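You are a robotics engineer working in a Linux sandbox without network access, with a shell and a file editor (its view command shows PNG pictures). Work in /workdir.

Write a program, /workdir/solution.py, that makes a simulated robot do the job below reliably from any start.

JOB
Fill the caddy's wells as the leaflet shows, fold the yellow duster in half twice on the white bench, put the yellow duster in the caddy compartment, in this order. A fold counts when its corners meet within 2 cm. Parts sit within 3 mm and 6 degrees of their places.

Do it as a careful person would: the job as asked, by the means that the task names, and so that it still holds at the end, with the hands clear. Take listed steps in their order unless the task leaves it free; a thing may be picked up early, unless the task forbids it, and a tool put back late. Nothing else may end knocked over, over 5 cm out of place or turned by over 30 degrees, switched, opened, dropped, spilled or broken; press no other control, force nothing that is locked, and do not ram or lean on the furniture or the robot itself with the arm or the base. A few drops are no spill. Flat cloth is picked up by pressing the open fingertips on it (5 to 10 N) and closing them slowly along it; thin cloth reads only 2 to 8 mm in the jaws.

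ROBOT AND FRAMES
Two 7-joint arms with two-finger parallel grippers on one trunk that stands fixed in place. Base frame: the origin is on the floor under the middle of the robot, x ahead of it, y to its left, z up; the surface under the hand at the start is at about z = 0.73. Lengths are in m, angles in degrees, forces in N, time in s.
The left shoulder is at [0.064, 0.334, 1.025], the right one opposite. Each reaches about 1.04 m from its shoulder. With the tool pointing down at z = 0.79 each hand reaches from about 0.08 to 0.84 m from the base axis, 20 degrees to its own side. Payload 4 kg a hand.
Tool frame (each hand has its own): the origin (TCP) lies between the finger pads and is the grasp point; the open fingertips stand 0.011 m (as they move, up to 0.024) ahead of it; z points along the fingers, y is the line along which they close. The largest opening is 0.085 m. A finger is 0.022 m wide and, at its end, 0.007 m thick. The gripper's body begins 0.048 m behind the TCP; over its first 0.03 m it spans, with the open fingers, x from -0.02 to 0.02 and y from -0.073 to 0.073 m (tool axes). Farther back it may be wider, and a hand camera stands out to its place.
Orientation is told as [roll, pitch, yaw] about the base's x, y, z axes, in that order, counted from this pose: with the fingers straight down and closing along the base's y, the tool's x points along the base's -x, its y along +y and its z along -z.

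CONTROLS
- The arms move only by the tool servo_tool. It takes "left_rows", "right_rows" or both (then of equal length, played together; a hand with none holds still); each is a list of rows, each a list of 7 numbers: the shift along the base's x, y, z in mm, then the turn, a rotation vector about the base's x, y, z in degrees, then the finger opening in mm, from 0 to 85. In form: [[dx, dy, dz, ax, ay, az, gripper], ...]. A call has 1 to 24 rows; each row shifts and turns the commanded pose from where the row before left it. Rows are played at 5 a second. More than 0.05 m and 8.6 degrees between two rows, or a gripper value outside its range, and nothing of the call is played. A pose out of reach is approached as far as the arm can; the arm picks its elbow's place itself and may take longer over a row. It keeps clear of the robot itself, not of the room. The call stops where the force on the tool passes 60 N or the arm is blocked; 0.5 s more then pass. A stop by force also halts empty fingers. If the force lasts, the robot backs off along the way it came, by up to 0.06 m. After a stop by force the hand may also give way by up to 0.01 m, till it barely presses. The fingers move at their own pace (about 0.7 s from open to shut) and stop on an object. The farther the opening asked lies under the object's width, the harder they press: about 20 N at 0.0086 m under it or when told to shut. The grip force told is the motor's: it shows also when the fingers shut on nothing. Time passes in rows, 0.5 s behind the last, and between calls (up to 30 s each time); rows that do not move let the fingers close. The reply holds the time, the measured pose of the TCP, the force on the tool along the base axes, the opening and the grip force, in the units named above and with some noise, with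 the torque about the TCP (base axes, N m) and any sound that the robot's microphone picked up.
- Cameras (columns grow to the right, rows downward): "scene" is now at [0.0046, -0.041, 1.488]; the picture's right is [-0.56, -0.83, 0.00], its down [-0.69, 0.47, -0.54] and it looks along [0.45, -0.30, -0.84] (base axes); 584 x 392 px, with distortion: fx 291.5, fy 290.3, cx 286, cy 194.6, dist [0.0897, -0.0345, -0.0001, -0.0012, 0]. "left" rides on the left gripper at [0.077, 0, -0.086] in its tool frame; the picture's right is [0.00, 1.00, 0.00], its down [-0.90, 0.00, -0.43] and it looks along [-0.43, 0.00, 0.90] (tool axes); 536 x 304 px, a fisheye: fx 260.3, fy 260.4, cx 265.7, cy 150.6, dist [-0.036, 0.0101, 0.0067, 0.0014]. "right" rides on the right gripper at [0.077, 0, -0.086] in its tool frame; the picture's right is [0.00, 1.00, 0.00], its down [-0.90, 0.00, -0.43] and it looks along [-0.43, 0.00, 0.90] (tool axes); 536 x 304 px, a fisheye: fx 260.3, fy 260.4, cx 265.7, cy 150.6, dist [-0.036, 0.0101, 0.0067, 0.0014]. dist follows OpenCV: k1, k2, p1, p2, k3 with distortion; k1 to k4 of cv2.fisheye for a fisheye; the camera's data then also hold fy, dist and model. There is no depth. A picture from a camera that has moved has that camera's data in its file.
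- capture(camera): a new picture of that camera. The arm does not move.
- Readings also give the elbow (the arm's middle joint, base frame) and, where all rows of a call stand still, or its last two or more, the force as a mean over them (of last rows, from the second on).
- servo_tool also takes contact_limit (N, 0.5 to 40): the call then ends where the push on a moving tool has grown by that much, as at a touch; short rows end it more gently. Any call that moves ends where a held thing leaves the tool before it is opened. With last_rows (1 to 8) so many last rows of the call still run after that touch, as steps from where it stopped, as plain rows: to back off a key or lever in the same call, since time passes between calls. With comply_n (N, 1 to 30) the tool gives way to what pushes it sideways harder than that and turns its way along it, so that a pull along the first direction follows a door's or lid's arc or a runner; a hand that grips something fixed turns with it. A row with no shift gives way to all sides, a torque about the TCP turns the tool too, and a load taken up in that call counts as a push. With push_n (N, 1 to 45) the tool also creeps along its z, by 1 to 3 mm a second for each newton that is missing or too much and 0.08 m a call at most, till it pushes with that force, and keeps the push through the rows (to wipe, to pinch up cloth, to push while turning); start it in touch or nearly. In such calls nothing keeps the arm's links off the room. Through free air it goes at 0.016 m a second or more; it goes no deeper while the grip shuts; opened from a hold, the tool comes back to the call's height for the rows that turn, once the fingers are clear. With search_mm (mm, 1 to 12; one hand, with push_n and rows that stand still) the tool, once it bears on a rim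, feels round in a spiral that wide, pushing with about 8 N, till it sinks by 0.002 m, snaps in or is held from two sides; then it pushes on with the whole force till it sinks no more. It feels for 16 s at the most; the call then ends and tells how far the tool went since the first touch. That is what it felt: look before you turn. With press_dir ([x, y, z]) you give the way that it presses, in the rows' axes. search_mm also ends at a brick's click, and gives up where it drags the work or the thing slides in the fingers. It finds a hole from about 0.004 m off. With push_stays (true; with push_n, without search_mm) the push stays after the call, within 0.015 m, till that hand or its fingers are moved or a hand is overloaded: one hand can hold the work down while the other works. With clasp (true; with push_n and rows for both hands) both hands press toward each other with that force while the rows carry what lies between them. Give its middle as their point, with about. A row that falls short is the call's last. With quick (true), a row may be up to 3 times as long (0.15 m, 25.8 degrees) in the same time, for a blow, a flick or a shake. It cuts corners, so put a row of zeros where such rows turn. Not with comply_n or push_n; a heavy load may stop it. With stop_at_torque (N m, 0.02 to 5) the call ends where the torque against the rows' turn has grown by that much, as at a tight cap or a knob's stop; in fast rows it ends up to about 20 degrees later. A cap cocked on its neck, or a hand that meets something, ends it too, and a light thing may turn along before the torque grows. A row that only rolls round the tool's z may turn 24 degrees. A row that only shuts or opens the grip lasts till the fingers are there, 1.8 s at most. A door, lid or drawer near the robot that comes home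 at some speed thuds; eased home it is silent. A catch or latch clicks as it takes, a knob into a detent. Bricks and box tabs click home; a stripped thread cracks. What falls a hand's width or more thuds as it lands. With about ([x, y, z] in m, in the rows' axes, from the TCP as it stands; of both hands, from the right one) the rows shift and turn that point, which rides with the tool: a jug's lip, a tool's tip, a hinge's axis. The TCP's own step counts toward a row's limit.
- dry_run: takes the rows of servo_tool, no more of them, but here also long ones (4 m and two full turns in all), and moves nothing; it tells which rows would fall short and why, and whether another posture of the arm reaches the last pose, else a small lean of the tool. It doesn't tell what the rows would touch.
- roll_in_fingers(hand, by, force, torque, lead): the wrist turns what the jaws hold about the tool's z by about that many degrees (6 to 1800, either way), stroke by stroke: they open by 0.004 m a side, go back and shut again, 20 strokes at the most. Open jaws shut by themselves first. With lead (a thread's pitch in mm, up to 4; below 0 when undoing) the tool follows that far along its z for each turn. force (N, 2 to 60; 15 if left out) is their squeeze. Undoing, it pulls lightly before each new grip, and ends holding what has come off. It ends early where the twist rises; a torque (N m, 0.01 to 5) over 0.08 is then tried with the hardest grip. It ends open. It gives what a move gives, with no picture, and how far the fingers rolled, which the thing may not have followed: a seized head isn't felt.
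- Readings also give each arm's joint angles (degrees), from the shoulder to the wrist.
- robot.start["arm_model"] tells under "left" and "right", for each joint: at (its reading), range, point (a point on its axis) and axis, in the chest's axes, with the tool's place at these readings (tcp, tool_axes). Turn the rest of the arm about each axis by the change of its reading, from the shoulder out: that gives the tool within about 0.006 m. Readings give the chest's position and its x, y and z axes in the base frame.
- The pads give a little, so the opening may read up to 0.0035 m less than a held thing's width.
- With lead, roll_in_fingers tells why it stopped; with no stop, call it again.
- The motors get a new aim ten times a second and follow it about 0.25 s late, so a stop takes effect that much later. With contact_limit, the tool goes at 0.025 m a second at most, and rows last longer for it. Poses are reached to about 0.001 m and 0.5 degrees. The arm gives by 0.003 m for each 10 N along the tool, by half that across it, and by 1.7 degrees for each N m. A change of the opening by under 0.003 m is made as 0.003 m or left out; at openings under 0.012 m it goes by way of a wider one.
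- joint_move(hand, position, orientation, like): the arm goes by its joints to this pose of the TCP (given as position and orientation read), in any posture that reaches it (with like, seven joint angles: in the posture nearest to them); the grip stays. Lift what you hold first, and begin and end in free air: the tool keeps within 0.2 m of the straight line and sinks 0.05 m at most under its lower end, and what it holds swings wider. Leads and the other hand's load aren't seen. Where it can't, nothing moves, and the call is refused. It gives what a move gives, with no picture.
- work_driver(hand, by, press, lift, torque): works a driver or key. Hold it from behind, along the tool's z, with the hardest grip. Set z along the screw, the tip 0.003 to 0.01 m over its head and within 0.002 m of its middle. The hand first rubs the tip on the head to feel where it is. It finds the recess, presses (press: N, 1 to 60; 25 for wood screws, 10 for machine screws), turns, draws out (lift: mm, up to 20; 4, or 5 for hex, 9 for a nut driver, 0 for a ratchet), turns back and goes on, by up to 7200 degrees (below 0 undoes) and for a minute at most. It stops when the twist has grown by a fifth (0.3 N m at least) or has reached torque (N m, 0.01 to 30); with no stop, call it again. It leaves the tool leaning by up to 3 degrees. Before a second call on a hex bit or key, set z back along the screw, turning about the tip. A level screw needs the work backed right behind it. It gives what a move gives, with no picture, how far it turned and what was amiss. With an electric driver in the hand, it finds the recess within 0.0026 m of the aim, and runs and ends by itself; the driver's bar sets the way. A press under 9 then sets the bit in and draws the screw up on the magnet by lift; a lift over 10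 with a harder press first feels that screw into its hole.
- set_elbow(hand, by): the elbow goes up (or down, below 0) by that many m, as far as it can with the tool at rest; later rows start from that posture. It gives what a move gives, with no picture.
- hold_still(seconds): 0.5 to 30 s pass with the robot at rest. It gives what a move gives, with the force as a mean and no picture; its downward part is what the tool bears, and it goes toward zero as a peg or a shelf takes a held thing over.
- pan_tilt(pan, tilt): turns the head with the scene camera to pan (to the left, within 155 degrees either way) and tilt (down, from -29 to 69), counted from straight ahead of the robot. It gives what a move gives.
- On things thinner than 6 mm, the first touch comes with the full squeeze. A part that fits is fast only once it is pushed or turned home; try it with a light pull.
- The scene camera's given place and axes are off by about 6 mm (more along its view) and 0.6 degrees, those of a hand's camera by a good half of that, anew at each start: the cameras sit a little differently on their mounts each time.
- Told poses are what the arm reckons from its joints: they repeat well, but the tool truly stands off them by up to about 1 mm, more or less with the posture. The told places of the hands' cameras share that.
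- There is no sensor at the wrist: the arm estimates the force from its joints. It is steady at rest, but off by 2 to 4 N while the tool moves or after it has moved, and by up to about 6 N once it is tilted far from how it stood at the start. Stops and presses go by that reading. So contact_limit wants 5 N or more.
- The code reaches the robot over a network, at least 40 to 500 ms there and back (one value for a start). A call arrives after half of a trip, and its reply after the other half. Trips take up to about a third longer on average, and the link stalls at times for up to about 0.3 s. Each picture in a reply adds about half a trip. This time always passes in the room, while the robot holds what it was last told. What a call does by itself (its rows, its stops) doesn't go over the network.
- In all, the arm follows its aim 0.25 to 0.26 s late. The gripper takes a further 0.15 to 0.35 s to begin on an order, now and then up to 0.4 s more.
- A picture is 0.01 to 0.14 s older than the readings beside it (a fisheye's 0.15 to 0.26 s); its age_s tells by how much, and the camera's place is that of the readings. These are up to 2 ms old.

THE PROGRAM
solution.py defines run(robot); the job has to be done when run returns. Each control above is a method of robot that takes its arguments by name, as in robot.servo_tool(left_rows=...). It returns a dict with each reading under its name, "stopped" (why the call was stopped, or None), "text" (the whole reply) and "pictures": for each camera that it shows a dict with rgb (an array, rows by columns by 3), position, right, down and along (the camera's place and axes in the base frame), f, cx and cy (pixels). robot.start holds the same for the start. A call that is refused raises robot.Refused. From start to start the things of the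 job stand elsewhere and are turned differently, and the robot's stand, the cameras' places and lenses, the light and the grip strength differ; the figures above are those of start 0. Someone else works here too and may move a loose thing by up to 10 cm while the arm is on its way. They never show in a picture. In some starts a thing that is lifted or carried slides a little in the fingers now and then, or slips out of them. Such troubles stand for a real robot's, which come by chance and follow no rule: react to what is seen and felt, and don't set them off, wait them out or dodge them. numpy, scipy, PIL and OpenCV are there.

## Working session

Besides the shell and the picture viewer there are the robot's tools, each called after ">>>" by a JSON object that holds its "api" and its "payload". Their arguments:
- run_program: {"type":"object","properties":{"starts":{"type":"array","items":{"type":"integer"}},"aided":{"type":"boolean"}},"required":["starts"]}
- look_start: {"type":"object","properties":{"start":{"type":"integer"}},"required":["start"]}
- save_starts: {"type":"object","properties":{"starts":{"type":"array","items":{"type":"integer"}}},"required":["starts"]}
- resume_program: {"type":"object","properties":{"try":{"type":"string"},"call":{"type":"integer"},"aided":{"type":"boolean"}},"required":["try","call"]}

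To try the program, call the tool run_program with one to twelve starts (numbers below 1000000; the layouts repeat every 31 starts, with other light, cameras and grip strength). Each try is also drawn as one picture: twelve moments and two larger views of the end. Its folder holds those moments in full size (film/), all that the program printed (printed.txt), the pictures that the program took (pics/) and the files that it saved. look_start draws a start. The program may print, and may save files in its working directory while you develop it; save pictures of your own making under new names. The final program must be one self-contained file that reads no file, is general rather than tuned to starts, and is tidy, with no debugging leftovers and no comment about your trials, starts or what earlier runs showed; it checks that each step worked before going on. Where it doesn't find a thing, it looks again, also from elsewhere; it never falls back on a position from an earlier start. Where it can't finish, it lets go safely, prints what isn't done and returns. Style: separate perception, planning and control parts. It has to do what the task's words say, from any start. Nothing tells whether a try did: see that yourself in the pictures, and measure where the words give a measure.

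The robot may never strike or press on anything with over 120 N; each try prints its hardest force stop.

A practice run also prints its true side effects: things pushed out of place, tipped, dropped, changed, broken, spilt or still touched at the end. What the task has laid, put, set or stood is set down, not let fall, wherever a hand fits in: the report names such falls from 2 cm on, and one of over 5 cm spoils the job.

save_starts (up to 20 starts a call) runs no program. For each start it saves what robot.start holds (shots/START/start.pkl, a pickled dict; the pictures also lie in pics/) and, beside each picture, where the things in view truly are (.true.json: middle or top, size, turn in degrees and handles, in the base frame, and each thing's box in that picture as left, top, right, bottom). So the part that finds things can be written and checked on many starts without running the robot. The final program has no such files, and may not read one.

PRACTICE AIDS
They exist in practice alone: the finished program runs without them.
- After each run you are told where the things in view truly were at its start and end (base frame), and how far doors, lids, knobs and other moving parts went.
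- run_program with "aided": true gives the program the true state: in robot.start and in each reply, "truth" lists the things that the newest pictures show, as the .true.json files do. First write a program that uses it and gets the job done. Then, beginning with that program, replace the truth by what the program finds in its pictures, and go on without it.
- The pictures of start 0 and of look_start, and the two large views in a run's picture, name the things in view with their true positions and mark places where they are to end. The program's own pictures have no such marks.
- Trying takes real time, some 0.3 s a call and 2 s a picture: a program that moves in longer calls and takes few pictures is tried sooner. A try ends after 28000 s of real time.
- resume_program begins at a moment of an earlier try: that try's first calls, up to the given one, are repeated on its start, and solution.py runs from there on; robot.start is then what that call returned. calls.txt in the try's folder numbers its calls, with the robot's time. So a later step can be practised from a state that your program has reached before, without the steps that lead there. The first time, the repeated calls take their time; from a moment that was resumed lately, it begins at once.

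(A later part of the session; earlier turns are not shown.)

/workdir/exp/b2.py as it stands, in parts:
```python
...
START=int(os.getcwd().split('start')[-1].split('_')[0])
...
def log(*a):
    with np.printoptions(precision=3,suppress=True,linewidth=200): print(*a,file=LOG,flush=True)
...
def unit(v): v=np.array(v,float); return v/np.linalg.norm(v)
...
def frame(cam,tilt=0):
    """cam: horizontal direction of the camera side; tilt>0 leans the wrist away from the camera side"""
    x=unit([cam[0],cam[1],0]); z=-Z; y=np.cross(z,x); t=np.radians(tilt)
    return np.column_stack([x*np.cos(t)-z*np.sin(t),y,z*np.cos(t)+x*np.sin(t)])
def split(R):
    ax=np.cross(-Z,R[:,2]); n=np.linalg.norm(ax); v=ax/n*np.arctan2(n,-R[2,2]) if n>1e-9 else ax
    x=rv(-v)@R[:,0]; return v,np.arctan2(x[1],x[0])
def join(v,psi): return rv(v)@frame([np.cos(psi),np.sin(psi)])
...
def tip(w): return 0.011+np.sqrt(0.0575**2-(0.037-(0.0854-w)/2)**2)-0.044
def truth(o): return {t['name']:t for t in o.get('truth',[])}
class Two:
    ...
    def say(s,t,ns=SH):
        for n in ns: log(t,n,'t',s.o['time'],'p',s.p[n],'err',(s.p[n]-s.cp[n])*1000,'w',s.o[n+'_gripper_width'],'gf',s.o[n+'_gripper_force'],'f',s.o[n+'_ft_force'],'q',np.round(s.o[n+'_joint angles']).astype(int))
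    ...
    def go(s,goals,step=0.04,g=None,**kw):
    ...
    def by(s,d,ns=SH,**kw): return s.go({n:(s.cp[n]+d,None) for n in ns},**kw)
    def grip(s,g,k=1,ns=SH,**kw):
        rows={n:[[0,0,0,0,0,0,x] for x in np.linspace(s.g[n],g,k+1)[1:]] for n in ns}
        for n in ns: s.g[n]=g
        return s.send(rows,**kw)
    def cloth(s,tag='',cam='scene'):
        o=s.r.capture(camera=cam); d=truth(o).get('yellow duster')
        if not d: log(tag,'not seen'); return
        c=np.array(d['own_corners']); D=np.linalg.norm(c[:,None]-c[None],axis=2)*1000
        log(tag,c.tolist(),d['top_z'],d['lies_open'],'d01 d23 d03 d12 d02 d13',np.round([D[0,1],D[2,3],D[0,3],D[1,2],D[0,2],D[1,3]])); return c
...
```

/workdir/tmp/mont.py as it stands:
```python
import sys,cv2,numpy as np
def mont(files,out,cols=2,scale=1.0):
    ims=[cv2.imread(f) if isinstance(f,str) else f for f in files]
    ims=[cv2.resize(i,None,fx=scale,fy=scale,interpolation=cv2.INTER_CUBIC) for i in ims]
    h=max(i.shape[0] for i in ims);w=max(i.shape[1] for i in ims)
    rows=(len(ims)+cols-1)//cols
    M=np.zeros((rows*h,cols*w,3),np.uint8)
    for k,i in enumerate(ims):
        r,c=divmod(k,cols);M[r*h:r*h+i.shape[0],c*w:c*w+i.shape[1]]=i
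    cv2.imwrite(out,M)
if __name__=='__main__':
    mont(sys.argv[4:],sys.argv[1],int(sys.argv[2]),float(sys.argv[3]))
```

>>> {"api": "run_program", "payload": {"starts": [8,39,70,101,132,163,194,225,256,287], "aided": true}}

```text
start 8: the program ran to its end; ended at 102 s after 48 calls; force stops 0; side effects: none; picture: runs/008_start8/film.png
truly, at the start (base frame, m): wooden caddy middle [0.442, 0.046, 0.752], turned -43.0 degrees; green wax pot middle [0.493, 0.245, 0.761], turned 19.0 degrees; orange polish bottle middle [0.665, 0.098, 0.777], turned -71.0 degrees; blue polish bottle middle [0.572, 0.162, 0.777], turned 158.0 degrees; white swab tube middle [0.482, 0.335, 0.764], turned 97.0 degrees; red buffing brush middle [0.431, 0.304, 0.766], turned -33.0 degrees; yellow duster middle [0.684, -0.133, 0.73], its own corners [[0.501, -0.131, 0.731], [0.674, -0.31, 0.731], [0.857, -0.137, 0.731], [0.684, 0.041, 0.731]], 100% lying open; white bench top [0.653, 0.049, 0.73], turned -45.0 degrees; caddy compartment top [0.424, 0.027, 0.745], turned -43.0 degrees; polishing project board middle [0.471, 0.077, 0.734], turned -43.0 degrees; polishing kit leaflet middle [0.766, 0.204, 0.863], turned -45.0 degrees
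truly, at the end (base frame, m): wooden caddy middle [0.441, 0.046, 0.752], turned -43.0 degrees; green wax pot middle [0.493, 0.245, 0.761], turned 19.0 degrees; orange polish bottle middle [0.665, 0.098, 0.777], turned -71.0 degrees; blue polish bottle middle [0.572, 0.162, 0.777], turned 158.0 degrees; white swab tube middle [0.482, 0.335, 0.764], turned 97.0 degrees; red buffing brush middle [0.431, 0.304, 0.766], turned -33.0 degrees; yellow duster middle [0.416, 0.007, 0.755], its own corners [[0.503, 0.035, 0.746], [0.473, 0.043, 0.746], [0.462, 0.02, 0.746], [0.495, 0.024, 0.747]], 24% lying open; white bench top [0.653, 0.049, 0.73], turned -45.0 degrees; caddy compartment top [0.424, 0.027, 0.745], turned -43.0 degrees; polishing project board middle [0.471, 0.077, 0.734], turned -43.0 degrees; polishing kit leaflet middle [0.766, 0.204, 0.863], turned -45.0 degrees

start 39: the program ran to its end; ended at 123 s after 48 calls; force stops 0; side effects: none; picture: runs/008_start39/film.png
truly, at the start (base frame, m): wooden caddy middle [0.442, 0.046, 0.752], turned -43.0 degrees; green wax pot middle [0.493, 0.245, 0.761], turned 19.0 degrees; orange polish bottle middle [0.665, 0.098, 0.777], turned -71.0 degrees; blue polish bottle middle [0.572, 0.162, 0.777], turned 158.0 degrees; white swab tube middle [0.482, 0.335, 0.764], turned 97.0 degrees; red buffing brush middle [0.431, 0.304, 0.766], turned -33.0 degrees; yellow duster middle [0.684, -0.133, 0.73], its own corners [[0.501, -0.131, 0.731], [0.674, -0.31, 0.731], [0.857, -0.137, 0.731], [0.684, 0.041, 0.731]], 100% lying open; white bench top [0.653, 0.049, 0.73], turned -45.0 degrees; caddy compartment top [0.424, 0.027, 0.745], turned -43.0 degrees; polishing kit leaflet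 middle [0.766, 0.204, 0.863], turned -45.0 degrees; polishing project board middle [0.471, 0.077, 0.734], turned -43.0 degrees; door lever middle [0.503, 0.66, 1.021], turned to -0.0 degrees (shut 0.0, open 40.0)
truly, at the end (base frame, m): wooden caddy middle [0.442, 0.046, 0.752], turned -43.0 degrees; green wax pot middle [0.493, 0.245, 0.761], turned 19.0 degrees; orange polish bottle middle [0.665, 0.098, 0.777], turned -71.0 degrees; blue polish bottle middle [0.572, 0.162, 0.777], turned 158.0 degrees; white swab tube middle [0.482, 0.335, 0.764], turned 97.0 degrees; red buffing brush middle [0.431, 0.304, 0.766], turned -33.0 degrees; yellow duster middle [0.415, 0.021, 0.749], its own corners [[0.502, 0.036, 0.746], [0.495, 0.033, 0.746], [0.494, -0.017, 0.746], [0.495, 0.017, 0.746]], 29% lying open; white bench top [0.653, 0.049, 0.73], turned -45.0 degrees; caddy compartment top [0.424, 0.027, 0.745], turned -43.0 degrees; polishing project board middle [0.471, 0.077, 0.734], turned -43.0 degrees; polishing kit leaflet middle [0.766, 0.204, 0.863], turned -45.0 degrees
truly, parts that move: door lever turns from 0 (shut) to 40 (open) degrees: -0 at the start, -0 to -0 on the way, -0 at the end

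start 70: the program ran to its end; ended at 126 s after 48 calls; force stops 0; side effects: none; picture: runs/008_start70/film.png
truly, at the start (base frame, m): wooden caddy middle [0.442, 0.046, 0.752], turned -43.0 degrees; green wax pot middle [0.493, 0.245, 0.761], turned 19.0 degrees; orange polish bottle middle [0.665, 0.098, 0.777], turned -71.0 degrees; blue polish bottle middle [0.572, 0.162, 0.777], turned 158.0 degrees; white swab tube middle [0.482, 0.335, 0.764], turned 97.0 degrees; red buffing brush middle [0.431, 0.304, 0.766], turned -33.0 degrees; yellow duster middle [0.684, -0.133, 0.73], its own corners [[0.501, -0.131, 0.731], [0.674, -0.31, 0.731], [0.857, -0.137, 0.731], [0.684, 0.041, 0.731]], 100% lying open; white bench top [0.653, 0.049, 0.73], turned -45.0 degrees; caddy compartment top [0.424, 0.027, 0.745], turned -43.0 degrees; polishing kit leaflet middle [0.766, 0.204, 0.863], turned -45.0 degrees; polishing project board middle [0.471, 0.077, 0.734], turned -43.0 degrees; door lever middle [0.503, 0.66, 1.021], turned to -0.0 degrees (shut 0.0, open 40.0)
truly, at the end (base frame, m): wooden caddy middle [0.442, 0.046, 0.752], turned -43.0 degrees; green wax pot middle [0.493, 0.245, 0.761], turned 19.0 degrees; orange polish bottle middle [0.665, 0.098, 0.777], turned -71.0 degrees; blue polish bottle middle [0.572, 0.162, 0.777], turned 158.0 degrees; white swab tube middle [0.482, 0.335, 0.764], turned 97.0 degrees; red buffing brush middle [0.431, 0.304, 0.766], turned -33.0 degrees; yellow duster middle [0.436, 0.001, 0.76], its own corners [[0.504, 0.069, 0.755], [0.397, 0.105, 0.751], [0.499, -0.02, 0.746], [0.515, -0.004, 0.746]], 29% lying open; white bench top [0.653, 0.049, 0.73], turned -45.0 degrees; caddy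 compartment top [0.424, 0.027, 0.745], turned -43.0 degrees; polishing project board middle [0.471, 0.077, 0.734], turned -43.0 degrees; polishing kit leaflet middle [0.766, 0.204, 0.863], turned -45.0 degrees
truly, parts that move: door lever turns from 0 (shut) to 40 (open) degrees: -0 at the start, -0 to -0 on the way, -0 at the end

start 101: the program ran to its end; ended at 121 s after 49 calls; force stops 0; side effects: none; picture: runs/008_start101/film.png
truly, at the start (base frame, m): wooden caddy middle [0.442, 0.046, 0.752], turned -43.0 degrees; green wax pot middle [0.493, 0.245, 0.761], turned 19.0 degrees; orange polish bottle middle [0.665, 0.098, 0.777], turned -71.0 degrees; blue polish bottle middle [0.572, 0.162, 0.777], turned 158.0 degrees; white swab tube middle [0.482, 0.335, 0.764], turned 97.0 degrees; red buffing brush middle [0.431, 0.304, 0.766], turned -33.0 degrees; yellow duster middle [0.684, -0.133, 0.73], its own corners [[0.501, -0.131, 0.731], [0.674, -0.31, 0.731], [0.857, -0.137, 0.731], [0.684, 0.041, 0.731]], 100% lying open; white bench top [0.653, 0.049, 0.73], turned -45.0 degrees; caddy compartment top [0.424, 0.027, 0.745], turned -43.0 degrees; polishing project board middle [0.471, 0.077, 0.734], turned -43.0 degrees; polishing kit leaflet middle [0.766, 0.204, 0.863], turned -45.0 degrees; door lever middle [0.503, 0.66, 1.021], turned to -0.0 degrees (shut 0.0, open 40.0)
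truly, at the end (base frame, m): wooden caddy middle [0.442, 0.046, 0.752], turned -43.0 degrees; green wax pot middle [0.493, 0.245, 0.761], turned 19.0 degrees; orange polish bottle middle [0.665, 0.098, 0.777], turned -71.0 degrees; blue polish bottle middle [0.572, 0.162, 0.777], turned 158.0 degrees; white swab tube middle [0.482, 0.335, 0.764], turned 97.0 degrees; red buffing brush middle [0.431, 0.304, 0.766], turned -33.0 degrees; yellow duster middle [0.417, 0.014, 0.752], its own corners [[0.482, 0.059, 0.747], [0.486, 0.05, 0.746], [0.504, 0.033, 0.746], [0.503, 0.018, 0.746]], 28% lying open; white bench top [0.653, 0.049, 0.73], turned -45.0 degrees; caddy compartment top [0.424, 0.027, 0.745], turned -43.0 degrees; polishing project board middle [0.471, 0.077, 0.734], turned -43.0 degrees; polishing kit leaflet middle [0.766, 0.204, 0.863], turned -45.0 degrees
truly, parts that move: door lever turns from 0 (shut) to 40 (open) degrees: -0 at the start, -0 to -0 on the way, -0 at the end

start 132: the program ran to its end; ended at 109 s after 48 calls; force stops 0; side effects: none; picture: runs/008_start132/film.png
truly, at the start (base frame, m): wooden caddy middle [0.442, 0.046, 0.752], turned -43.0 degrees; green wax pot middle [0.493, 0.245, 0.761], turned 19.0 degrees; orange polish bottle middle [0.665, 0.098, 0.777], turned -71.0 degrees; blue polish bottle middle [0.572, 0.162, 0.777], turned 158.0 degrees; white swab tube middle [0.482, 0.335, 0.764], turned 97.0 degrees; red buffing brush middle [0.431, 0.304, 0.766], turned -33.0 degrees; yellow duster middle [0.684, -0.133, 0.73], its own corners [[0.501, -0.131, 0.731], [0.674, -0.31, 0.731], [0.857, -0.137, 0.731], [0.684, 0.041, 0.731]], 100% lying open; white bench top [0.653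, 0.049, 0.73], turned -45.0 degrees; caddy compartment top [0.424, 0.027, 0.745], turned -43.0 degrees; polishing project board middle [0.471, 0.077, 0.734], turned -43.0 degrees; polishing kit leaflet middle [0.766, 0.204, 0.863], turned -45.0 degrees; door lever middle [0.502, 0.66, 1.021], turned to -0.0 degrees (shut 0.0, open 40.0)
truly, at the end (base frame, m): wooden caddy middle [0.442, 0.046, 0.752], turned -43.0 degrees; green wax pot middle [0.493, 0.245, 0.761], turned 19.0 degrees; orange polish bottle middle [0.665, 0.098, 0.777], turned -71.0 degrees; blue polish bottle middle [0.572, 0.162, 0.777], turned 158.0 degrees; white swab tube middle [0.482, 0.335, 0.764], turned 97.0 degrees; red buffing brush middle [0.431, 0.304, 0.766], turned -33.0 degrees; yellow duster middle [0.425, 0.038, 0.755], its own corners [[0.437, 0.109, 0.749], [0.513, 0.01, 0.746], [0.536, 0.022, 0.756], [0.474, 0.005, 0.747]], 35% lying open; white bench top [0.653, 0.049, 0.73], turned -45.0 degrees; caddy compartment top [0.424, 0.027, 0.745], turned -43.0 degrees; polishing project board middle [0.471, 0.077, 0.734], turned -43.0 degrees; polishing kit leaflet middle [0.766, 0.204, 0.863], turned -45.0 degrees
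truly, parts that move: door lever turns from 0 (shut) to 40 (open) degrees: -0 at the start, -0 to -0 on the way, -0 at the end

start 163: the program ran to its end; ended at 137 s after 48 calls; force stops 0; side effects: none; picture: runs/008_start163/film.png
truly, at the start (base frame, m): wooden caddy middle [0.442, 0.046, 0.752], turned -43.0 degrees; green wax pot middle [0.493, 0.245, 0.761], turned 19.0 degrees; orange polish bottle middle [0.665, 0.098, 0.777], turned -71.0 degrees; blue polish bottle middle [0.572, 0.162, 0.777], turned 158.0 degrees; white swab tube middle [0.482, 0.335, 0.764], turned 97.0 degrees; red buffing brush middle [0.431, 0.304, 0.766], turned -33.0 degrees; yellow duster middle [0.684, -0.133, 0.73], its own corners [[0.501, -0.131, 0.731], [0.674, -0.31, 0.731], [0.857, -0.137, 0.731], [0.684, 0.041, 0.731]], 100% lying open; white bench top [0.653, 0.049, 0.73], turned -45.0 degrees; caddy compartment top [0.424, 0.027, 0.745], turned -43.0 degrees; polishing kit leaflet middle [0.766, 0.204, 0.863], turned -45.0 degrees; polishing project board middle [0.471, 0.077, 0.734], turned -43.0 degrees; door lever middle [0.503, 0.66, 1.021], turned to -0.0 degrees (shut 0.0, open 40.0)
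truly, at the end (base frame, m): wooden caddy middle [0.442, 0.046, 0.752], turned -43.0 degrees; green wax pot middle [0.493, 0.245, 0.761], turned 19.0 degrees; orange polish bottle middle [0.665, 0.098, 0.777], turned -71.0 degrees; blue polish bottle middle [0.572, 0.162, 0.777], turned 158.0 degrees; white swab tube middle [0.482, 0.335, 0.764], turned 97.0 degrees; red buffing brush middle [0.431, 0.304, 0.766], turned -33.0 degrees; yellow duster middle [0.406, 0.001, 0.754], its own corners [[0.495, 0.034, 0.746], [0.484, -0.002, 0.746], [0.474, -0.011, 0.746], [0.481, -0.017, 0.746]], 27% lying open; white bench top [0.653, 0.049, 0.73], turned -45.0 degrees; caddy compartment top [0.424, 0.027, 0.745], turned -43.0 degrees; polishing project board middle [0.471, 0.077, 0.734], turned -43.0 degrees; polishing kit leaflet middle [0.766, 0.204, 0.863], turned -45.0 degrees
truly, parts that move: door lever turns from 0 (shut) to 40 (open) degrees: -0 at the start, -0 to -0 on the way, -0 at the end

start 194: the program ran to its end; ended at 126 s after 48 calls; force stops 0; side effects: none; picture: runs/008_start194/film.png
truly, at the start (base frame, m): wooden caddy middle [0.442, 0.046, 0.752], turned -43.0 degrees; green wax pot middle [0.493, 0.245, 0.761], turned 19.0 degrees; orange polish bottle middle [0.665, 0.098, 0.777], turned -71.0 degrees; blue polish bottle middle [0.572, 0.162, 0.777], turned 158.0 degrees; white swab tube middle [0.482, 0.335, 0.764], turned 97.0 degrees; red buffing brush middle [0.431, 0.304, 0.766], turned -33.0 degrees; yellow duster middle [0.684, -0.133, 0.73], its own corners [[0.501, -0.131, 0.731], [0.674, -0.31, 0.731], [0.857, -0.137, 0.731], [0.684, 0.041, 0.731]], 100% lying open; white bench top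 [0.653, 0.049, 0.73], turned -45.0 degrees; caddy compartment top [0.424, 0.027, 0.745], turned -43.0 degrees; light switch rocker middle [0.731, 0.377, 1.193], turned to 7.0 degrees (shut -7.0, open 7.0); polishing project board middle [0.471, 0.077, 0.734], turned -43.0 degrees; polishing kit leaflet middle [0.766, 0.204, 0.863], turned -45.0 degrees; door lever middle [0.503, 0.66, 1.021], turned to -0.0 degrees (shut 0.0, open 40.0)
truly, at the end (base frame, m): wooden caddy middle [0.442, 0.046, 0.752], turned -43.0 degrees; green wax pot middle [0.493, 0.245, 0.761], turned 19.0 degrees; orange polish bottle middle [0.665, 0.098, 0.777], turned -71.0 degrees; blue polish bottle middle [0.572, 0.162, 0.777], turned 158.0 degrees; white swab tube middle [0.482, 0.335, 0.764], turned 97.0 degrees; red buffing brush middle [0.431, 0.304, 0.766], turned -33.0 degrees; yellow duster middle [0.426, 0.005, 0.757], its own corners [[0.492, 0.061, 0.748], [0.393, 0.085, 0.746], [0.502, 0.07, 0.75], [0.506, -0.019, 0.746]], 31% lying open; white bench top [0.653, 0.049, 0.73], turned -45.0 degrees; caddy compartment top [0.424, 0.027, 0.745], turned -43.0 degrees; polishing project board middle [0.471, 0.077, 0.734], turned -43.0 degrees; polishing kit leaflet middle [0.766, 0.204, 0.863], turned -45.0 degrees
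truly, parts that move: light switch rocker turns from -7 (shut) to 7 (open) degrees: 7 at the start, 7 to 7 on the way, 7 at the end; door lever turns from 0 (shut) to 40 (open) degrees: -0 at the start, -0 to -0 on the way, -0 at the end

start 225: the program ran to its end; ended at 112 s after 48 calls; force stops 0; side effects: none; picture: runs/008_start225/film.png
truly, at the start (base frame, m): wooden caddy middle [0.442, 0.046, 0.752], turned -43.0 degrees; green wax pot middle [0.493, 0.245, 0.761], turned 19.0 degrees; orange polish bottle middle [0.665, 0.098, 0.777], turned -71.0 degrees; blue polish bottle middle [0.572, 0.162, 0.777], turned 158.0 degrees; white swab tube middle [0.482, 0.335, 0.764], turned 97.0 degrees; red buffing brush middle [0.431, 0.304, 0.766], turned -33.0 degrees; yellow duster middle [0.684, -0.133, 0.73], its own corners [[0.501, -0.131, 0.731], [0.674, -0.31, 0.731], [0.857, -0.137, 0.731], [0.684, 0.041, 0.731]], 100% lying open; white bench top [0.653, 0.049, 0.73], turned -45.0 degrees; caddy compartment top [0.424, 0.027, 0.745], turned -43.0 degrees; light switch rocker middle [0.731, 0.377, 1.193], turned to 7.0 degrees (shut -7.0, open 7.0); polishing project board middle [0.471, 0.077, 0.734], turned -43.0 degrees; door lever middle [0.503, 0.66, 1.021], turned to -0.0 degrees (shut 0.0, open 40.0); polishing kit leaflet middle [0.766, 0.204, 0.863], turned -45.0 degrees
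truly, at the end (base frame, m): wooden caddy middle [0.441, 0.046, 0.752], turned -43.0 degrees; green wax pot middle [0.493, 0.245, 0.761], turned 19.0 degrees; orange polish bottle middle [0.665, 0.098, 0.777], turned -71.0 degrees; blue polish bottle middle [0.572, 0.162, 0.777], turned 158.0 degrees; white swab tube middle [0.482, 0.335, 0.764], turned 97.0 degrees; red buffing brush middle [0.431, 0.304, 0.766], turned -33.0 degrees; yellow duster middle [0.417, 0.004, 0.755], its own corners [[0.492, 0.014, 0.746], [0.483, -0.025, 0.746], [0.48, 0.032, 0.749], [0.487, -0.002, 0.746]], 23% lying open; white bench top [0.653, 0.049, 0.73], turned -45.0 degrees; caddy compartment top [0.424, 0.027, 0.745], turned -43.0 degrees; polishing project board middle [0.471, 0.077, 0.734], turned -43.0 degrees; polishing kit leaflet middle [0.766, 0.204, 0.863], turned -45.0 degrees
truly, parts that move: light switch rocker turns from -7 (shut) to 7 (open) degrees: 7 at the start, 7 to 7 on the way, 7 at the end; door lever turns from 0 (shut) to 40 (open) degrees: -0 at the start, -0 to -0 on the way, -0 at the end

start 256: the program ran to its end; ended at 108 s after 48 calls; force stops 0; side effects: none; picture: runs/008_start256/film.png
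truly, at the start (base frame, m): wooden caddy middle [0.442, 0.046, 0.752], turned -43.0 degrees; green wax pot middle [0.493, 0.245, 0.761], turned 19.0 degrees; orange polish bottle middle [0.665, 0.098, 0.777], turned -71.0 degrees; blue polish bottle middle [0.572, 0.162, 0.777], turned 158.0 degrees; white swab tube middle [0.482, 0.335, 0.764], turned 97.0 degrees; red buffing brush middle [0.431, 0.304, 0.766], turned -33.0 degrees; yellow duster middle [0.684, -0.133, 0.73], its own corners [[0.501, -0.131, 0.731], [0.674, -0.31, 0.731], [0.857, -0.137, 0.731], [0.684, 0.041, 0.731]], 100% lying open; white bench top [0.653, 0.049, 0.73], turned -45.0 degrees; caddy compartment top [0.424, 0.027, 0.745], turned -43.0 degrees; polishing project board middle [0.471, 0.077, 0.734], turned -43.0 degrees; polishing kit leaflet middle [0.766, 0.204, 0.863], turned -45.0 degrees; door lever middle [0.502, 0.66, 1.021], turned to -0.0 degrees (shut 0.0, open 40.0)
truly, at the end (base frame, m): wooden caddy middle [0.441, 0.046, 0.752], turned -43.0 degrees; green wax pot middle [0.493, 0.245, 0.761], turned 19.0 degrees; orange polish bottle middle [0.665, 0.098, 0.777], turned -71.0 degrees; blue polish bottle middle [0.572, 0.162, 0.777], turned 158.0 degrees; white swab tube middle [0.482, 0.335, 0.764], turned 97.0 degrees; red buffing brush middle [0.431, 0.304, 0.766], turned -33.0 degrees; yellow duster middle [0.408, 0.009, 0.754], its own corners [[0.501, 0.02, 0.746], [0.479, 0.017, 0.746], [0.48, 0.007, 0.746], [0.489, 0.012, 0.747]], 24% lying open; white bench top [0.653, 0.049, 0.73], turned -45.0 degrees; caddy compartment top [0.424, 0.027, 0.745], turned -43.0 degrees; polishing project board middle [0.471, 0.077, 0.734], turned -43.0 degrees; polishing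 kit leaflet middle [0.766, 0.204, 0.863], turned -45.0 degrees
truly, parts that move: door lever turns from 0 (shut) to 40 (open) degrees: -0 at the start, -0 to -0 on the way, -0 at the end

start 287: the program ran to its end; ended at 141 s after 48 calls; force stops 0; side effects: none; picture: runs/008_start287/film.png
truly, at the start (base frame, m): wooden caddy middle [0.442, 0.046, 0.752], turned -43.0 degrees; green wax pot middle [0.493, 0.245, 0.761], turned 19.0 degrees; orange polish bottle middle [0.665, 0.098, 0.777], turned -71.0 degrees; blue polish bottle middle [0.572, 0.162, 0.777], turned 158.0 degrees; white swab tube middle [0.482, 0.335, 0.764], turned 97.0 degrees; red buffing brush middle [0.431, 0.304, 0.766], turned -33.0 degrees; yellow duster middle [0.684, -0.133, 0.73], its own corners [[0.501, -0.131, 0.731], [0.674, -0.31, 0.731], [0.857, -0.137, 0.731], [0.684, 0.041, 0.731]], 100% lying open; white bench top [0.653, 0.049, 0.73], turned -45.0 degrees; caddy compartment top [0.424, 0.027, 0.745], turned -43.0 degrees; polishing project board middle [0.471, 0.077, 0.734], turned -43.0 degrees; light switch rocker middle [0.731, 0.377, 1.193], turned to 7.0 degrees (shut -7.0, open 7.0); polishing kit leaflet middle [0.766, 0.204, 0.863], turned -45.0 degrees; door lever middle [0.503, 0.66, 1.021], turned to -0.0 degrees (shut 0.0, open 40.0)
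truly, at the end (base frame, m): wooden caddy middle [0.442, 0.046, 0.752], turned -43.0 degrees; green wax pot middle [0.493, 0.245, 0.761], turned 19.0 degrees; orange polish bottle middle [0.665, 0.098, 0.777], turned -71.0 degrees; blue polish bottle middle [0.572, 0.162, 0.777], turned 158.0 degrees; white swab tube middle [0.482, 0.335, 0.764], turned 97.0 degrees; red buffing brush middle [0.431, 0.304, 0.766], turned -33.0 degrees; yellow duster middle [0.435, 0.003, 0.758], its own corners [[0.42, 0.121, 0.75], [0.452, 0.072, 0.753], [0.522, -0.025, 0.748], [0.53, -0.023, 0.759]], 31% lying open; white bench top [0.653, 0.049, 0.73], turned -45.0 degrees; caddy compartment top [0.424, 0.027, 0.745], turned -43.0 degrees; polishing project board middle [0.471, 0.077, 0.734], turned -43.0 degrees; polishing kit leaflet middle [0.766, 0.204, 0.863], turned -45.0 degrees
truly, parts that move: light switch rocker turns from -7 (shut) to 7 (open) degrees: 7 at the start, 7 to 7 on the way, 7 at the end; door lever turns from 0 (shut) to 40 (open) degrees: -0 at the start, -0 to -0 on the way, -0 at the end
```

```bash
cd /workdir
cat > tmp/cl.py <<'E'
import sys,re,glob,numpy as np
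for d in sorted(glob.glob(f'runs/{sys.argv[1]}_start*'),key=lambda x:int(x.split('start')[-1])):
    L=open(d+'/log.txt').read().split('\n'); out=d.split('start')[-1]+' '+' '.join(l for l in L if l.startswith('variant'))[8:]
    for l in L:
        m=re.match(r'(pinched\d|\ddown|fold\d) (\[\[.*\]\]) (\S+) (\S+)',l)
        if m:
            c=np.array(eval(m.group(2))); D=np.linalg.norm(c[:,None]-c[None],axis=2)*1000; t=m.group(1)
            if t in('pinched1','1down','fold1','pinched2'): v=[D[0,3],D[1,2]]
            else: v=[D[0,3],D[1,2],D[0,1],D[2,3],D.max()]
            if t!='1down': out+=f" |{t.replace('pinched','p').replace('fold','F')} "+' '.join(f'{x:.0f}' for x in v)+f' z{float(m.group(3))*1000-730:.0f}'
    print(out,[l[:60] for l in L if l.startswith(('SHORT','stopped','  text'))])
E
python3 tmp/cl.py 008; python3 tmp/mont.py tmp/a.png 5 0.72 $(for s in 8 39 101 163 256 70; do ls runs/008_start$s/pics/*left.png | sed -n '6,8p;9p;10p'; done)
```

```text
8 44 12 7 44 44 0.012 |p1 210 218 z16 |F1 9 2 z15 |p2 11 7 z19 |2down 11 23 18 22 29 z31 |F2 9 22 20 25 30 z28 |p3 9 24 27 21 30 z32 |3down 16 25 30 27 39 z50 |F3 14 25 31 33 44 z50 []
39 44 20 5 50 44 0.012 |p1 212 218 z16 |F1 4 7 z16 |p2 13 11 z23 |2down 16 55 7 42 58 z31 |F2 16 58 8 46 62 z32 |p3 19 57 6 40 58 z33 |3down 21 50 8 33 54 z54 |F3 20 50 8 34 54 z41 ['stopped stopped in row 19 (right hand): the held thing left ', 'stopped stopped in row 19 (right hand): the held thing left ']
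70 50 12 5 60 44 0.012 |p1 189 220 z16 |F1 11 7 z15 |p2 11 8 z22 |2down 92 67 61 26 92 z34 |F2 96 69 68 27 96 z37 |p3 91 76 50 21 95 z36 |3down 73 154 109 22 154 z57 |F3 74 161 113 23 161 z58 []
101 50 20 9 44 44 0.012 |p1 191 205 z19 |F1 37 32 z21 |p2 40 31 z26 |2down 39 37 12 10 49 z36 |F2 39 37 12 10 49 z28 |p3 52 36 16 15 52 z33 |3down 53 24 12 24 53 z51 |F3 46 25 10 15 46 z50 []
132 44 12 7 50 44 0.03 |p1 213 218 z16 |F1 8 1 z15 |p2 18 1 z23 |2down 15 16 9 6 21 z26 |F2 15 16 9 6 20 z15 |p3 16 13 6 4 16 z24 |3down 120 28 130 67 136 z58 |F3 110 28 125 65 132 z55 []
163 44 20 5 60 44 0.03 |p1 210 218 z16 |F1 7 3 z15 |p2 25 7 z34 |2down 41 18 43 25 61 z40 |F2 41 21 43 28 64 z40 |p3 70 27 34 29 70 z53 |3down 56 11 37 12 56 z74 |F3 53 13 38 9 53 z56 []
194 50 12 5 44 44 0.03 |p1 214 208 z21 |F1 26 27 z14 |p2 27 17 z36 |2down 85 104 54 4 104 z33 |F2 89 102 59 3 105 z39 |p3 89 114 58 2 115 z36 |3down 80 120 105 86 156 z57 |F3 81 110 102 89 154 z63 []
225 50 20 9 50 44 0.03 |p1 198 219 z19 |F1 7 6 z16 |p2 14 4 z43 |2down 23 23 6 26 29 z34 |F2 23 23 5 25 28 z28 |p3 17 21 4 21 24 z28 |3down 18 58 39 36 58 z45 |F3 17 57 40 35 57 z47 ['stopped stopped in row 4 (left hand): the held thing left th']
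256 44 12 7 60 60 0.02 |p1 209 216 z17 |F1 9 3 z15 |p2 19 1 z28 |2down 16 10 31 11 31 z34 |F2 15 11 30 12 30 z26 |p3 39 9 29 24 39 z32 |3down 16 8 19 3 19 z49 |F3 14 10 22 10 25 z42 []
287 44 20 5 44 60 0.02 |p1 207 216 z15 |F1 33 18 z17 |p2 55 8 z30 |2down 168 89 79 13 168 z33 |F2 169 90 79 12 169 z35 |p3 174 89 80 12 174 z38 |3down 180 117 59 11 180 z53 |F3 181 120 59 14 181 z47 ['stopped stopped in row 18 (left hand): the held thing left t', 'stopped stopped in row 19 (right hand): the held thing left ']
```

View /workdir/tmp/a.png

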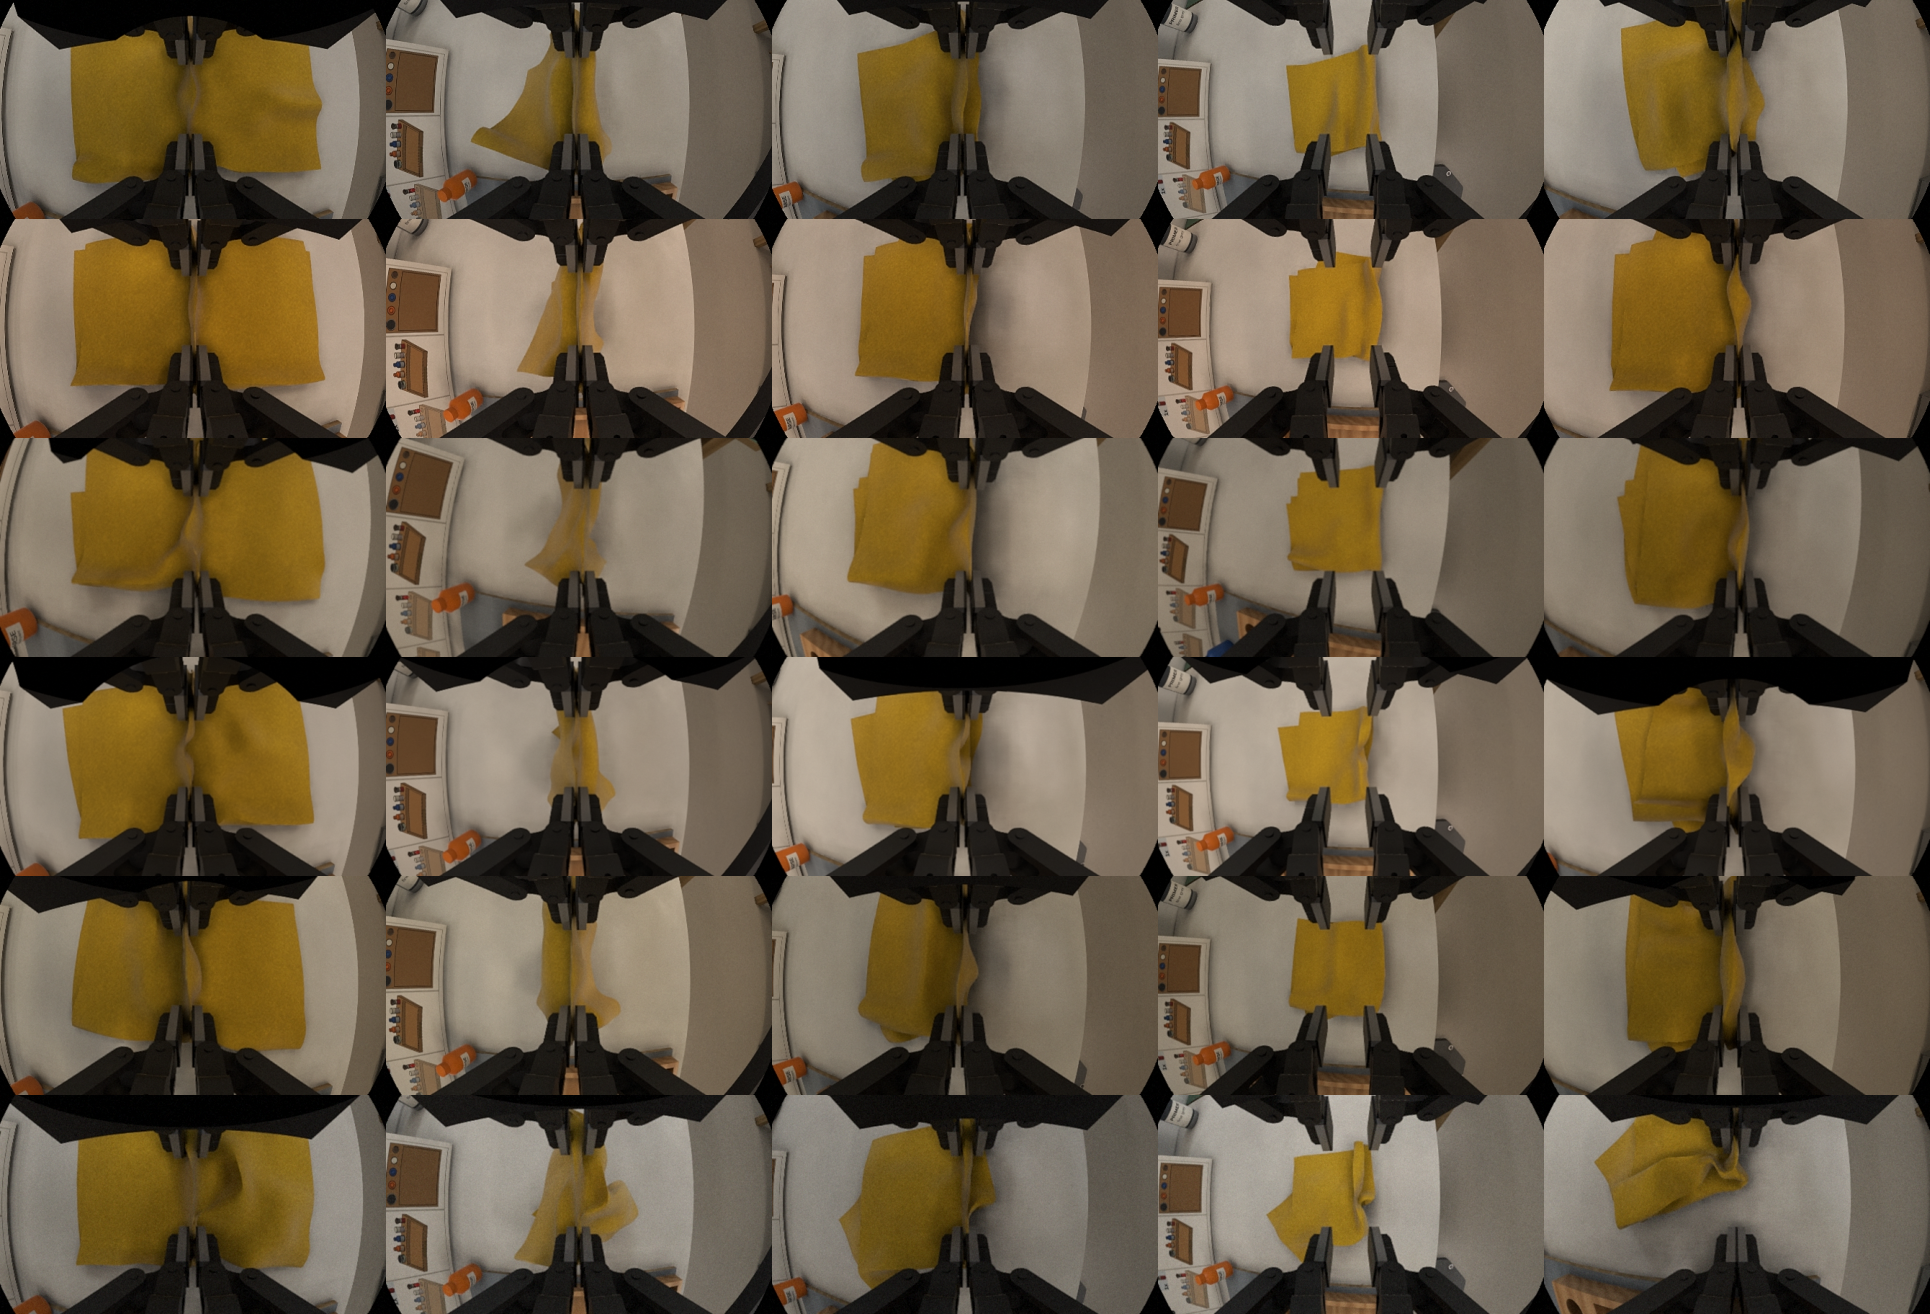

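```bash
cd /workdir; for s in 8 39 70 101 132 163 194 225 256 287; do echo -n "$s: "; grep -E "^(pressed left|closed2)" runs/008_start$s/log.txt | awk '{for(i=1;i<=NF;i++){if($i=="t")t=$(i+1);if($i=="w")w=$(i+1);if($i=="gf")g=$(i+1)}; if($1=="pressed"){t0=t;printf "| "} else printf "%.0fs %.1f/%.0fN ",t-t0,w*1000,g}'; echo; done
cat > exp/e5.py <<'E'
def run(robot):
    T=Two(robot); tr=truth(robot.start); b=tr['white bench']; a=np.radians(b['yaw']+90)
    c=np.array(tr['yellow duster']['own_corners'])
    i=START//31
    w,F,tl=[(44,7,0),(44,4,0),(44,7,20),(44,12,0)][i%4]; ins=0.012
    log('variant',w,F,tl)
    pl,pr=(c[0]+c[3])/2,(c[1]+c[2])/2; e=unit(pr-pl); u=np.cross(Z,e)
    n='left'; R=frame(e,tl); p=pl+e*ins
    T.go({'left':(np.r_[p[:2],0.9],R),'right':(p+e*0.17+Z*0.07,frame(e,-35) @ np.diag([-1,-1,1]) if 0 else frame(-e,40))},g=85); T.say('pre')
    low=np.array([0.011*np.sign(-R[2,0]) if abs(R[2,0])>0.03 else 0,0,tip(w/1000)])
    q=np.array([p[0],p[1],0.731])-R@low
    T.go({n:(q+Z*0.03,R)},g=w); T.go({n:(q+Z*0.003,R)},step=0.01)
    T.grip(w,6,[n],push_n=F,press_dir=[0,0,-1]); T.say('pressed',[n]); T.cloth('pressed','left'); robot.capture(camera='right')
    for g in (38,32,26,20,13,0):
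        T.grip(g,1,[n],push_n=F,press_dir=[0,0,-1]); T.say('c%d'%g,[n]); T.cloth('c%d'%g,'left'); robot.capture(camera='right')
    robot.hold_still(seconds=3); T.cloth('wait','left')
    T.by(Z*0.03,[n],step=0.005);T.say('up',[n]); T.cloth('up','left'); robot.capture(camera='right')
E
cat exp/b2.py exp/e5.py > solution.py
```

```text
8: | 13s 2.0/28N 13s 2.0/28N | 6s 2.0/28N 6s 3.2/28N | 9s 4.0/10N 9s 7.6/13N 
39: | 20s 2.0/36N 20s 1.7/37N | 11s 2.3/37N 11s 3.3/37N | 13s 2.3/36N 13s 3.3/5N 
70: | 10s 2.5/18N 10s 1.5/30N | 12s 4.0/9N 12s 9.7/41N | 19s 0.0/33N 19s 3.2/8N 
101: | 7s 2.1/35N 7s 3.6/22N | 18s 2.3/35N 18s 3.1/9N | 11s 2.9/21N 11s 2.9/13N 
132: | 7s 2.2/31N 7s 2.2/30N | 10s 8.3/24N 10s 4.7/4N | 7s 4.0/31N 7s 9.7/31N 
163: | 39s 2.1/38N 39s 2.1/38N | 11s 2.3/38N 11s 4.4/6N | 8s 5.3/33N 8s 3.2/38N 
194: | 12s 7.0/11N 12s 1.9/29N | 11s 4.1/10N 11s 10.0/28N | 16s 1.5/29N 16s 1.9/12N 
225: | 11s 5.2/20N 11s 2.1/16N | 8s 2.3/4N 8s 2.9/29N | 16s 2.3/29N 16s 8.3/13N 
256: | 10s 2.1/26N 10s 2.1/29N | 14s 6.8/8N 14s 2.9/41N | 9s 8.4/14N 9s 6.1/9N 
287: | 16s 1.7/28N 16s 1.7/28N | 26s 1.7/28N 26s 1.7/29N | 17s 0.0/23N 17s 2.0/29N 
```

>>> {"api": "run_program", "payload": {"starts": [8,39,70,101], "aided": true}}

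```text
start 8: the program ran to its end; ended at 33 s after 29 calls; force stops 0; side effects: duster is still touched; picture: runs/009_start8/film.png
truly, at the start (base frame, m): wooden caddy middle [0.442, 0.046, 0.752], turned -43.0 degrees; green wax pot middle [0.493, 0.245, 0.761], turned 19.0 degrees; orange polish bottle middle [0.665, 0.098, 0.777], turned -71.0 degrees; blue polish bottle middle [0.572, 0.162, 0.777], turned 158.0 degrees; white swab tube middle [0.482, 0.335, 0.764], turned 97.0 degrees; red buffing brush middle [0.431, 0.304, 0.766], turned -33.0 degrees; yellow duster middle [0.684, -0.133, 0.73], its own corners [[0.501, -0.131, 0.731], [0.674, -0.31, 0.731], [0.857, -0.137, 0.731], [0.684, 0.041, 0.731]], 100% lying open; white bench top [0.653, 0.049, 0.73], turned -45.0 degrees; caddy compartment top [0.424, 0.027, 0.745], turned -43.0 degrees; polishing project board middle [0.471, 0.077, 0.734], turned -43.0 degrees; polishing kit leaflet middle [0.766, 0.204, 0.863], turned -45.0 degrees
truly, at the end (base frame, m): wooden caddy middle [0.442, 0.046, 0.752], turned -43.0 degrees; green wax pot middle [0.493, 0.245, 0.761], turned 19.0 degrees; orange polish bottle middle [0.665, 0.098, 0.777], turned -71.0 degrees; blue polish bottle middle [0.572, 0.162, 0.777], turned 158.0 degrees; white swab tube middle [0.482, 0.335, 0.764], turned 97.0 degrees; red buffing brush middle [0.431, 0.304, 0.766], turned -33.0 degrees; yellow duster middle [0.677, -0.13, 0.735], its own corners [[0.507, -0.11, 0.731], [0.667, -0.302, 0.731], [0.846, -0.126, 0.731], [0.651, 0.028, 0.731]], 95% lying open; white bench top [0.653, 0.049, 0.73], turned -45.0 degrees; caddy compartment top [0.424, 0.027, 0.745], turned -43.0 degrees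; polishing project board middle [0.471, 0.077, 0.734], turned -43.0 degrees; polishing kit leaflet middle [0.766, 0.204, 0.863], turned -45.0 degrees; primer can middle [1.021, -0.007, 0.809], turned -60.0 degrees

start 39: the program ran to its end; ended at 28 s after 29 calls; force stops 0; side effects: duster is still touched; picture: runs/009_start39/film.png
truly, at the start (base frame, m): wooden caddy middle [0.442, 0.046, 0.752], turned -43.0 degrees; green wax pot middle [0.493, 0.245, 0.761], turned 19.0 degrees; orange polish bottle middle [0.665, 0.098, 0.777], turned -71.0 degrees; blue polish bottle middle [0.572, 0.162, 0.777], turned 158.0 degrees; white swab tube middle [0.482, 0.335, 0.764], turned 97.0 degrees; red buffing brush middle [0.431, 0.304, 0.766], turned -33.0 degrees; yellow duster middle [0.684, -0.133, 0.73], its own corners [[0.501, -0.131, 0.731], [0.674, -0.31, 0.731], [0.857, -0.137, 0.731], [0.684, 0.041, 0.731]], 100% lying open; white bench top [0.653, 0.049, 0.73], turned -45.0 degrees; caddy compartment top [0.424, 0.027, 0.745], turned -43.0 degrees; polishing kit leaflet middle [0.766, 0.204, 0.863], turned -45.0 degrees; polishing project board middle [0.471, 0.077, 0.734], turned -43.0 degrees; door lever middle [0.503, 0.66, 1.021], turned to -0.0 degrees (shut 0.0, open 40.0)
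truly, at the end (base frame, m): wooden caddy middle [0.442, 0.046, 0.752], turned -43.0 degrees; green wax pot middle [0.493, 0.245, 0.761], turned 19.0 degrees; orange polish bottle middle [0.665, 0.098, 0.777], turned -71.0 degrees; blue polish bottle middle [0.572, 0.162, 0.777], turned 158.0 degrees; white swab tube middle [0.482, 0.335, 0.764], turned 97.0 degrees; red buffing brush middle [0.431, 0.304, 0.766], turned -33.0 degrees; yellow duster middle [0.677, -0.129, 0.735], its own corners [[0.508, -0.107, 0.731], [0.666, -0.301, 0.731], [0.846, -0.126, 0.731], [0.651, 0.028, 0.731]], 94% lying open; white bench top [0.653, 0.049, 0.73], turned -45.0 degrees; caddy compartment top [0.424, 0.027, 0.745], turned -43.0 degrees; polishing project board middle [0.471, 0.077, 0.734], turned -43.0 degrees; polishing kit leaflet middle [0.766, 0.204, 0.863], turned -45.0 degrees; primer can middle [1.021, -0.007, 0.809], turned -60.0 degrees
truly, parts that move: door lever turns from 0 (shut) to 40 (open) degrees: -0 at the start, -0 to -0 on the way, -0 at the end

start 70: the program ran to its end; ended at 31 s after 29 calls; force stops 0; side effects: duster is still touched; picture: runs/009_start70/film.png
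truly, at the start (base frame, m): wooden caddy middle [0.442, 0.046, 0.752], turned -43.0 degrees; green wax pot middle [0.493, 0.245, 0.761], turned 19.0 degrees; orange polish bottle middle [0.665, 0.098, 0.777], turned -71.0 degrees; blue polish bottle middle [0.572, 0.162, 0.777], turned 158.0 degrees; white swab tube middle [0.482, 0.335, 0.764], turned 97.0 degrees; red buffing brush middle [0.431, 0.304, 0.766], turned -33.0 degrees; yellow duster middle [0.684, -0.133, 0.73], its own corners [[0.501, -0.131, 0.731], [0.674, -0.31, 0.731], [0.857, -0.137, 0.731], [0.684, 0.041, 0.731]], 100% lying open; white bench top [0.653, 0.049, 0.73], turned -45.0 degrees; caddy compartment top [0.424, 0.027, 0.745], turned -43.0 degrees; polishing kit leaflet middle [0.766, 0.204, 0.863], turned -45.0 degrees; polishing project board middle [0.471, 0.077, 0.734], turned -43.0 degrees; door lever middle [0.503, 0.66, 1.021], turned to -0.0 degrees (shut 0.0, open 40.0)
truly, at the end (base frame, m): wooden caddy middle [0.442, 0.046, 0.752], turned -43.0 degrees; green wax pot middle [0.493, 0.245, 0.761], turned 19.0 degrees; orange polish bottle middle [0.665, 0.098, 0.777], turned -71.0 degrees; blue polish bottle middle [0.572, 0.162, 0.777], turned 158.0 degrees; white swab tube middle [0.482, 0.335, 0.764], turned 97.0 degrees; red buffing brush middle [0.431, 0.304, 0.766], turned -33.0 degrees; yellow duster middle [0.677, -0.13, 0.734], its own corners [[0.507, -0.11, 0.731], [0.666, -0.302, 0.731], [0.846, -0.128, 0.731], [0.653, 0.029, 0.731]], 96% lying open; white bench top [0.653, 0.049, 0.73], turned -45.0 degrees; caddy compartment top [0.424, 0.027, 0.745], turned -43.0 degrees; polishing project board middle [0.471, 0.077, 0.734], turned -43.0 degrees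; polishing kit leaflet middle [0.766, 0.204, 0.863], turned -45.0 degrees; primer can middle [1.021, -0.007, 0.809], turned -60.0 degrees
truly, parts that move: door lever turns from 0 (shut) to 40 (open) degrees: -0 at the start, -0 to -0 on the way, -0 at the end

start 101: the program ran to its end; ended at 35 s after 29 calls; force stops 0; side effects: duster is still touched; picture: runs/009_start101/film.png
truly, at the start (base frame, m): wooden caddy middle [0.442, 0.046, 0.752], turned -43.0 degrees; green wax pot middle [0.493, 0.245, 0.761], turned 19.0 degrees; orange polish bottle middle [0.665, 0.098, 0.777], turned -71.0 degrees; blue polish bottle middle [0.572, 0.162, 0.777], turned 158.0 degrees; white swab tube middle [0.482, 0.335, 0.764], turned 97.0 degrees; red buffing brush middle [0.431, 0.304, 0.766], turned -33.0 degrees; yellow duster middle [0.684, -0.133, 0.73], its own corners [[0.501, -0.131, 0.731], [0.674, -0.31, 0.731], [0.857, -0.137, 0.731], [0.684, 0.041, 0.731]], 100% lying open; white bench top [0.653, 0.049, 0.73], turned -45.0 degrees; caddy compartment top [0.424, 0.027, 0.745], turned -43.0 degrees; polishing project board middle [0.471, 0.077, 0.734], turned -43.0 degrees; polishing kit leaflet middle [0.766, 0.204, 0.863], turned -45.0 degrees; door lever middle [0.503, 0.66, 1.021], turned to -0.0 degrees (shut 0.0, open 40.0)
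truly, at the end (base frame, m): wooden caddy middle [0.442, 0.046, 0.752], turned -43.0 degrees; green wax pot middle [0.493, 0.245, 0.761], turned 19.0 degrees; orange polish bottle middle [0.665, 0.098, 0.777], turned -71.0 degrees; blue polish bottle middle [0.572, 0.162, 0.777], turned 158.0 degrees; white swab tube middle [0.482, 0.335, 0.764], turned 97.0 degrees; red buffing brush middle [0.431, 0.304, 0.766], turned -33.0 degrees; yellow duster middle [0.677, -0.13, 0.734], its own corners [[0.506, -0.11, 0.731], [0.666, -0.302, 0.731], [0.847, -0.129, 0.731], [0.655, 0.03, 0.731]], 97% lying open; white bench top [0.653, 0.049, 0.73], turned -45.0 degrees; caddy compartment top [0.424, 0.027, 0.745], turned -43.0 degrees; polishing project board middle [0.471, 0.077, 0.734], turned -43.0 degrees; polishing kit leaflet middle [0.766, 0.204, 0.863], turned -45.0 degrees; primer can middle [1.021, -0.007, 0.809], turned -60.0 degrees
truly, parts that move: door lever turns from 0 (shut) to 40 (open) degrees: -0 at the start, -0 to -0 on the way, -0 at the end
```

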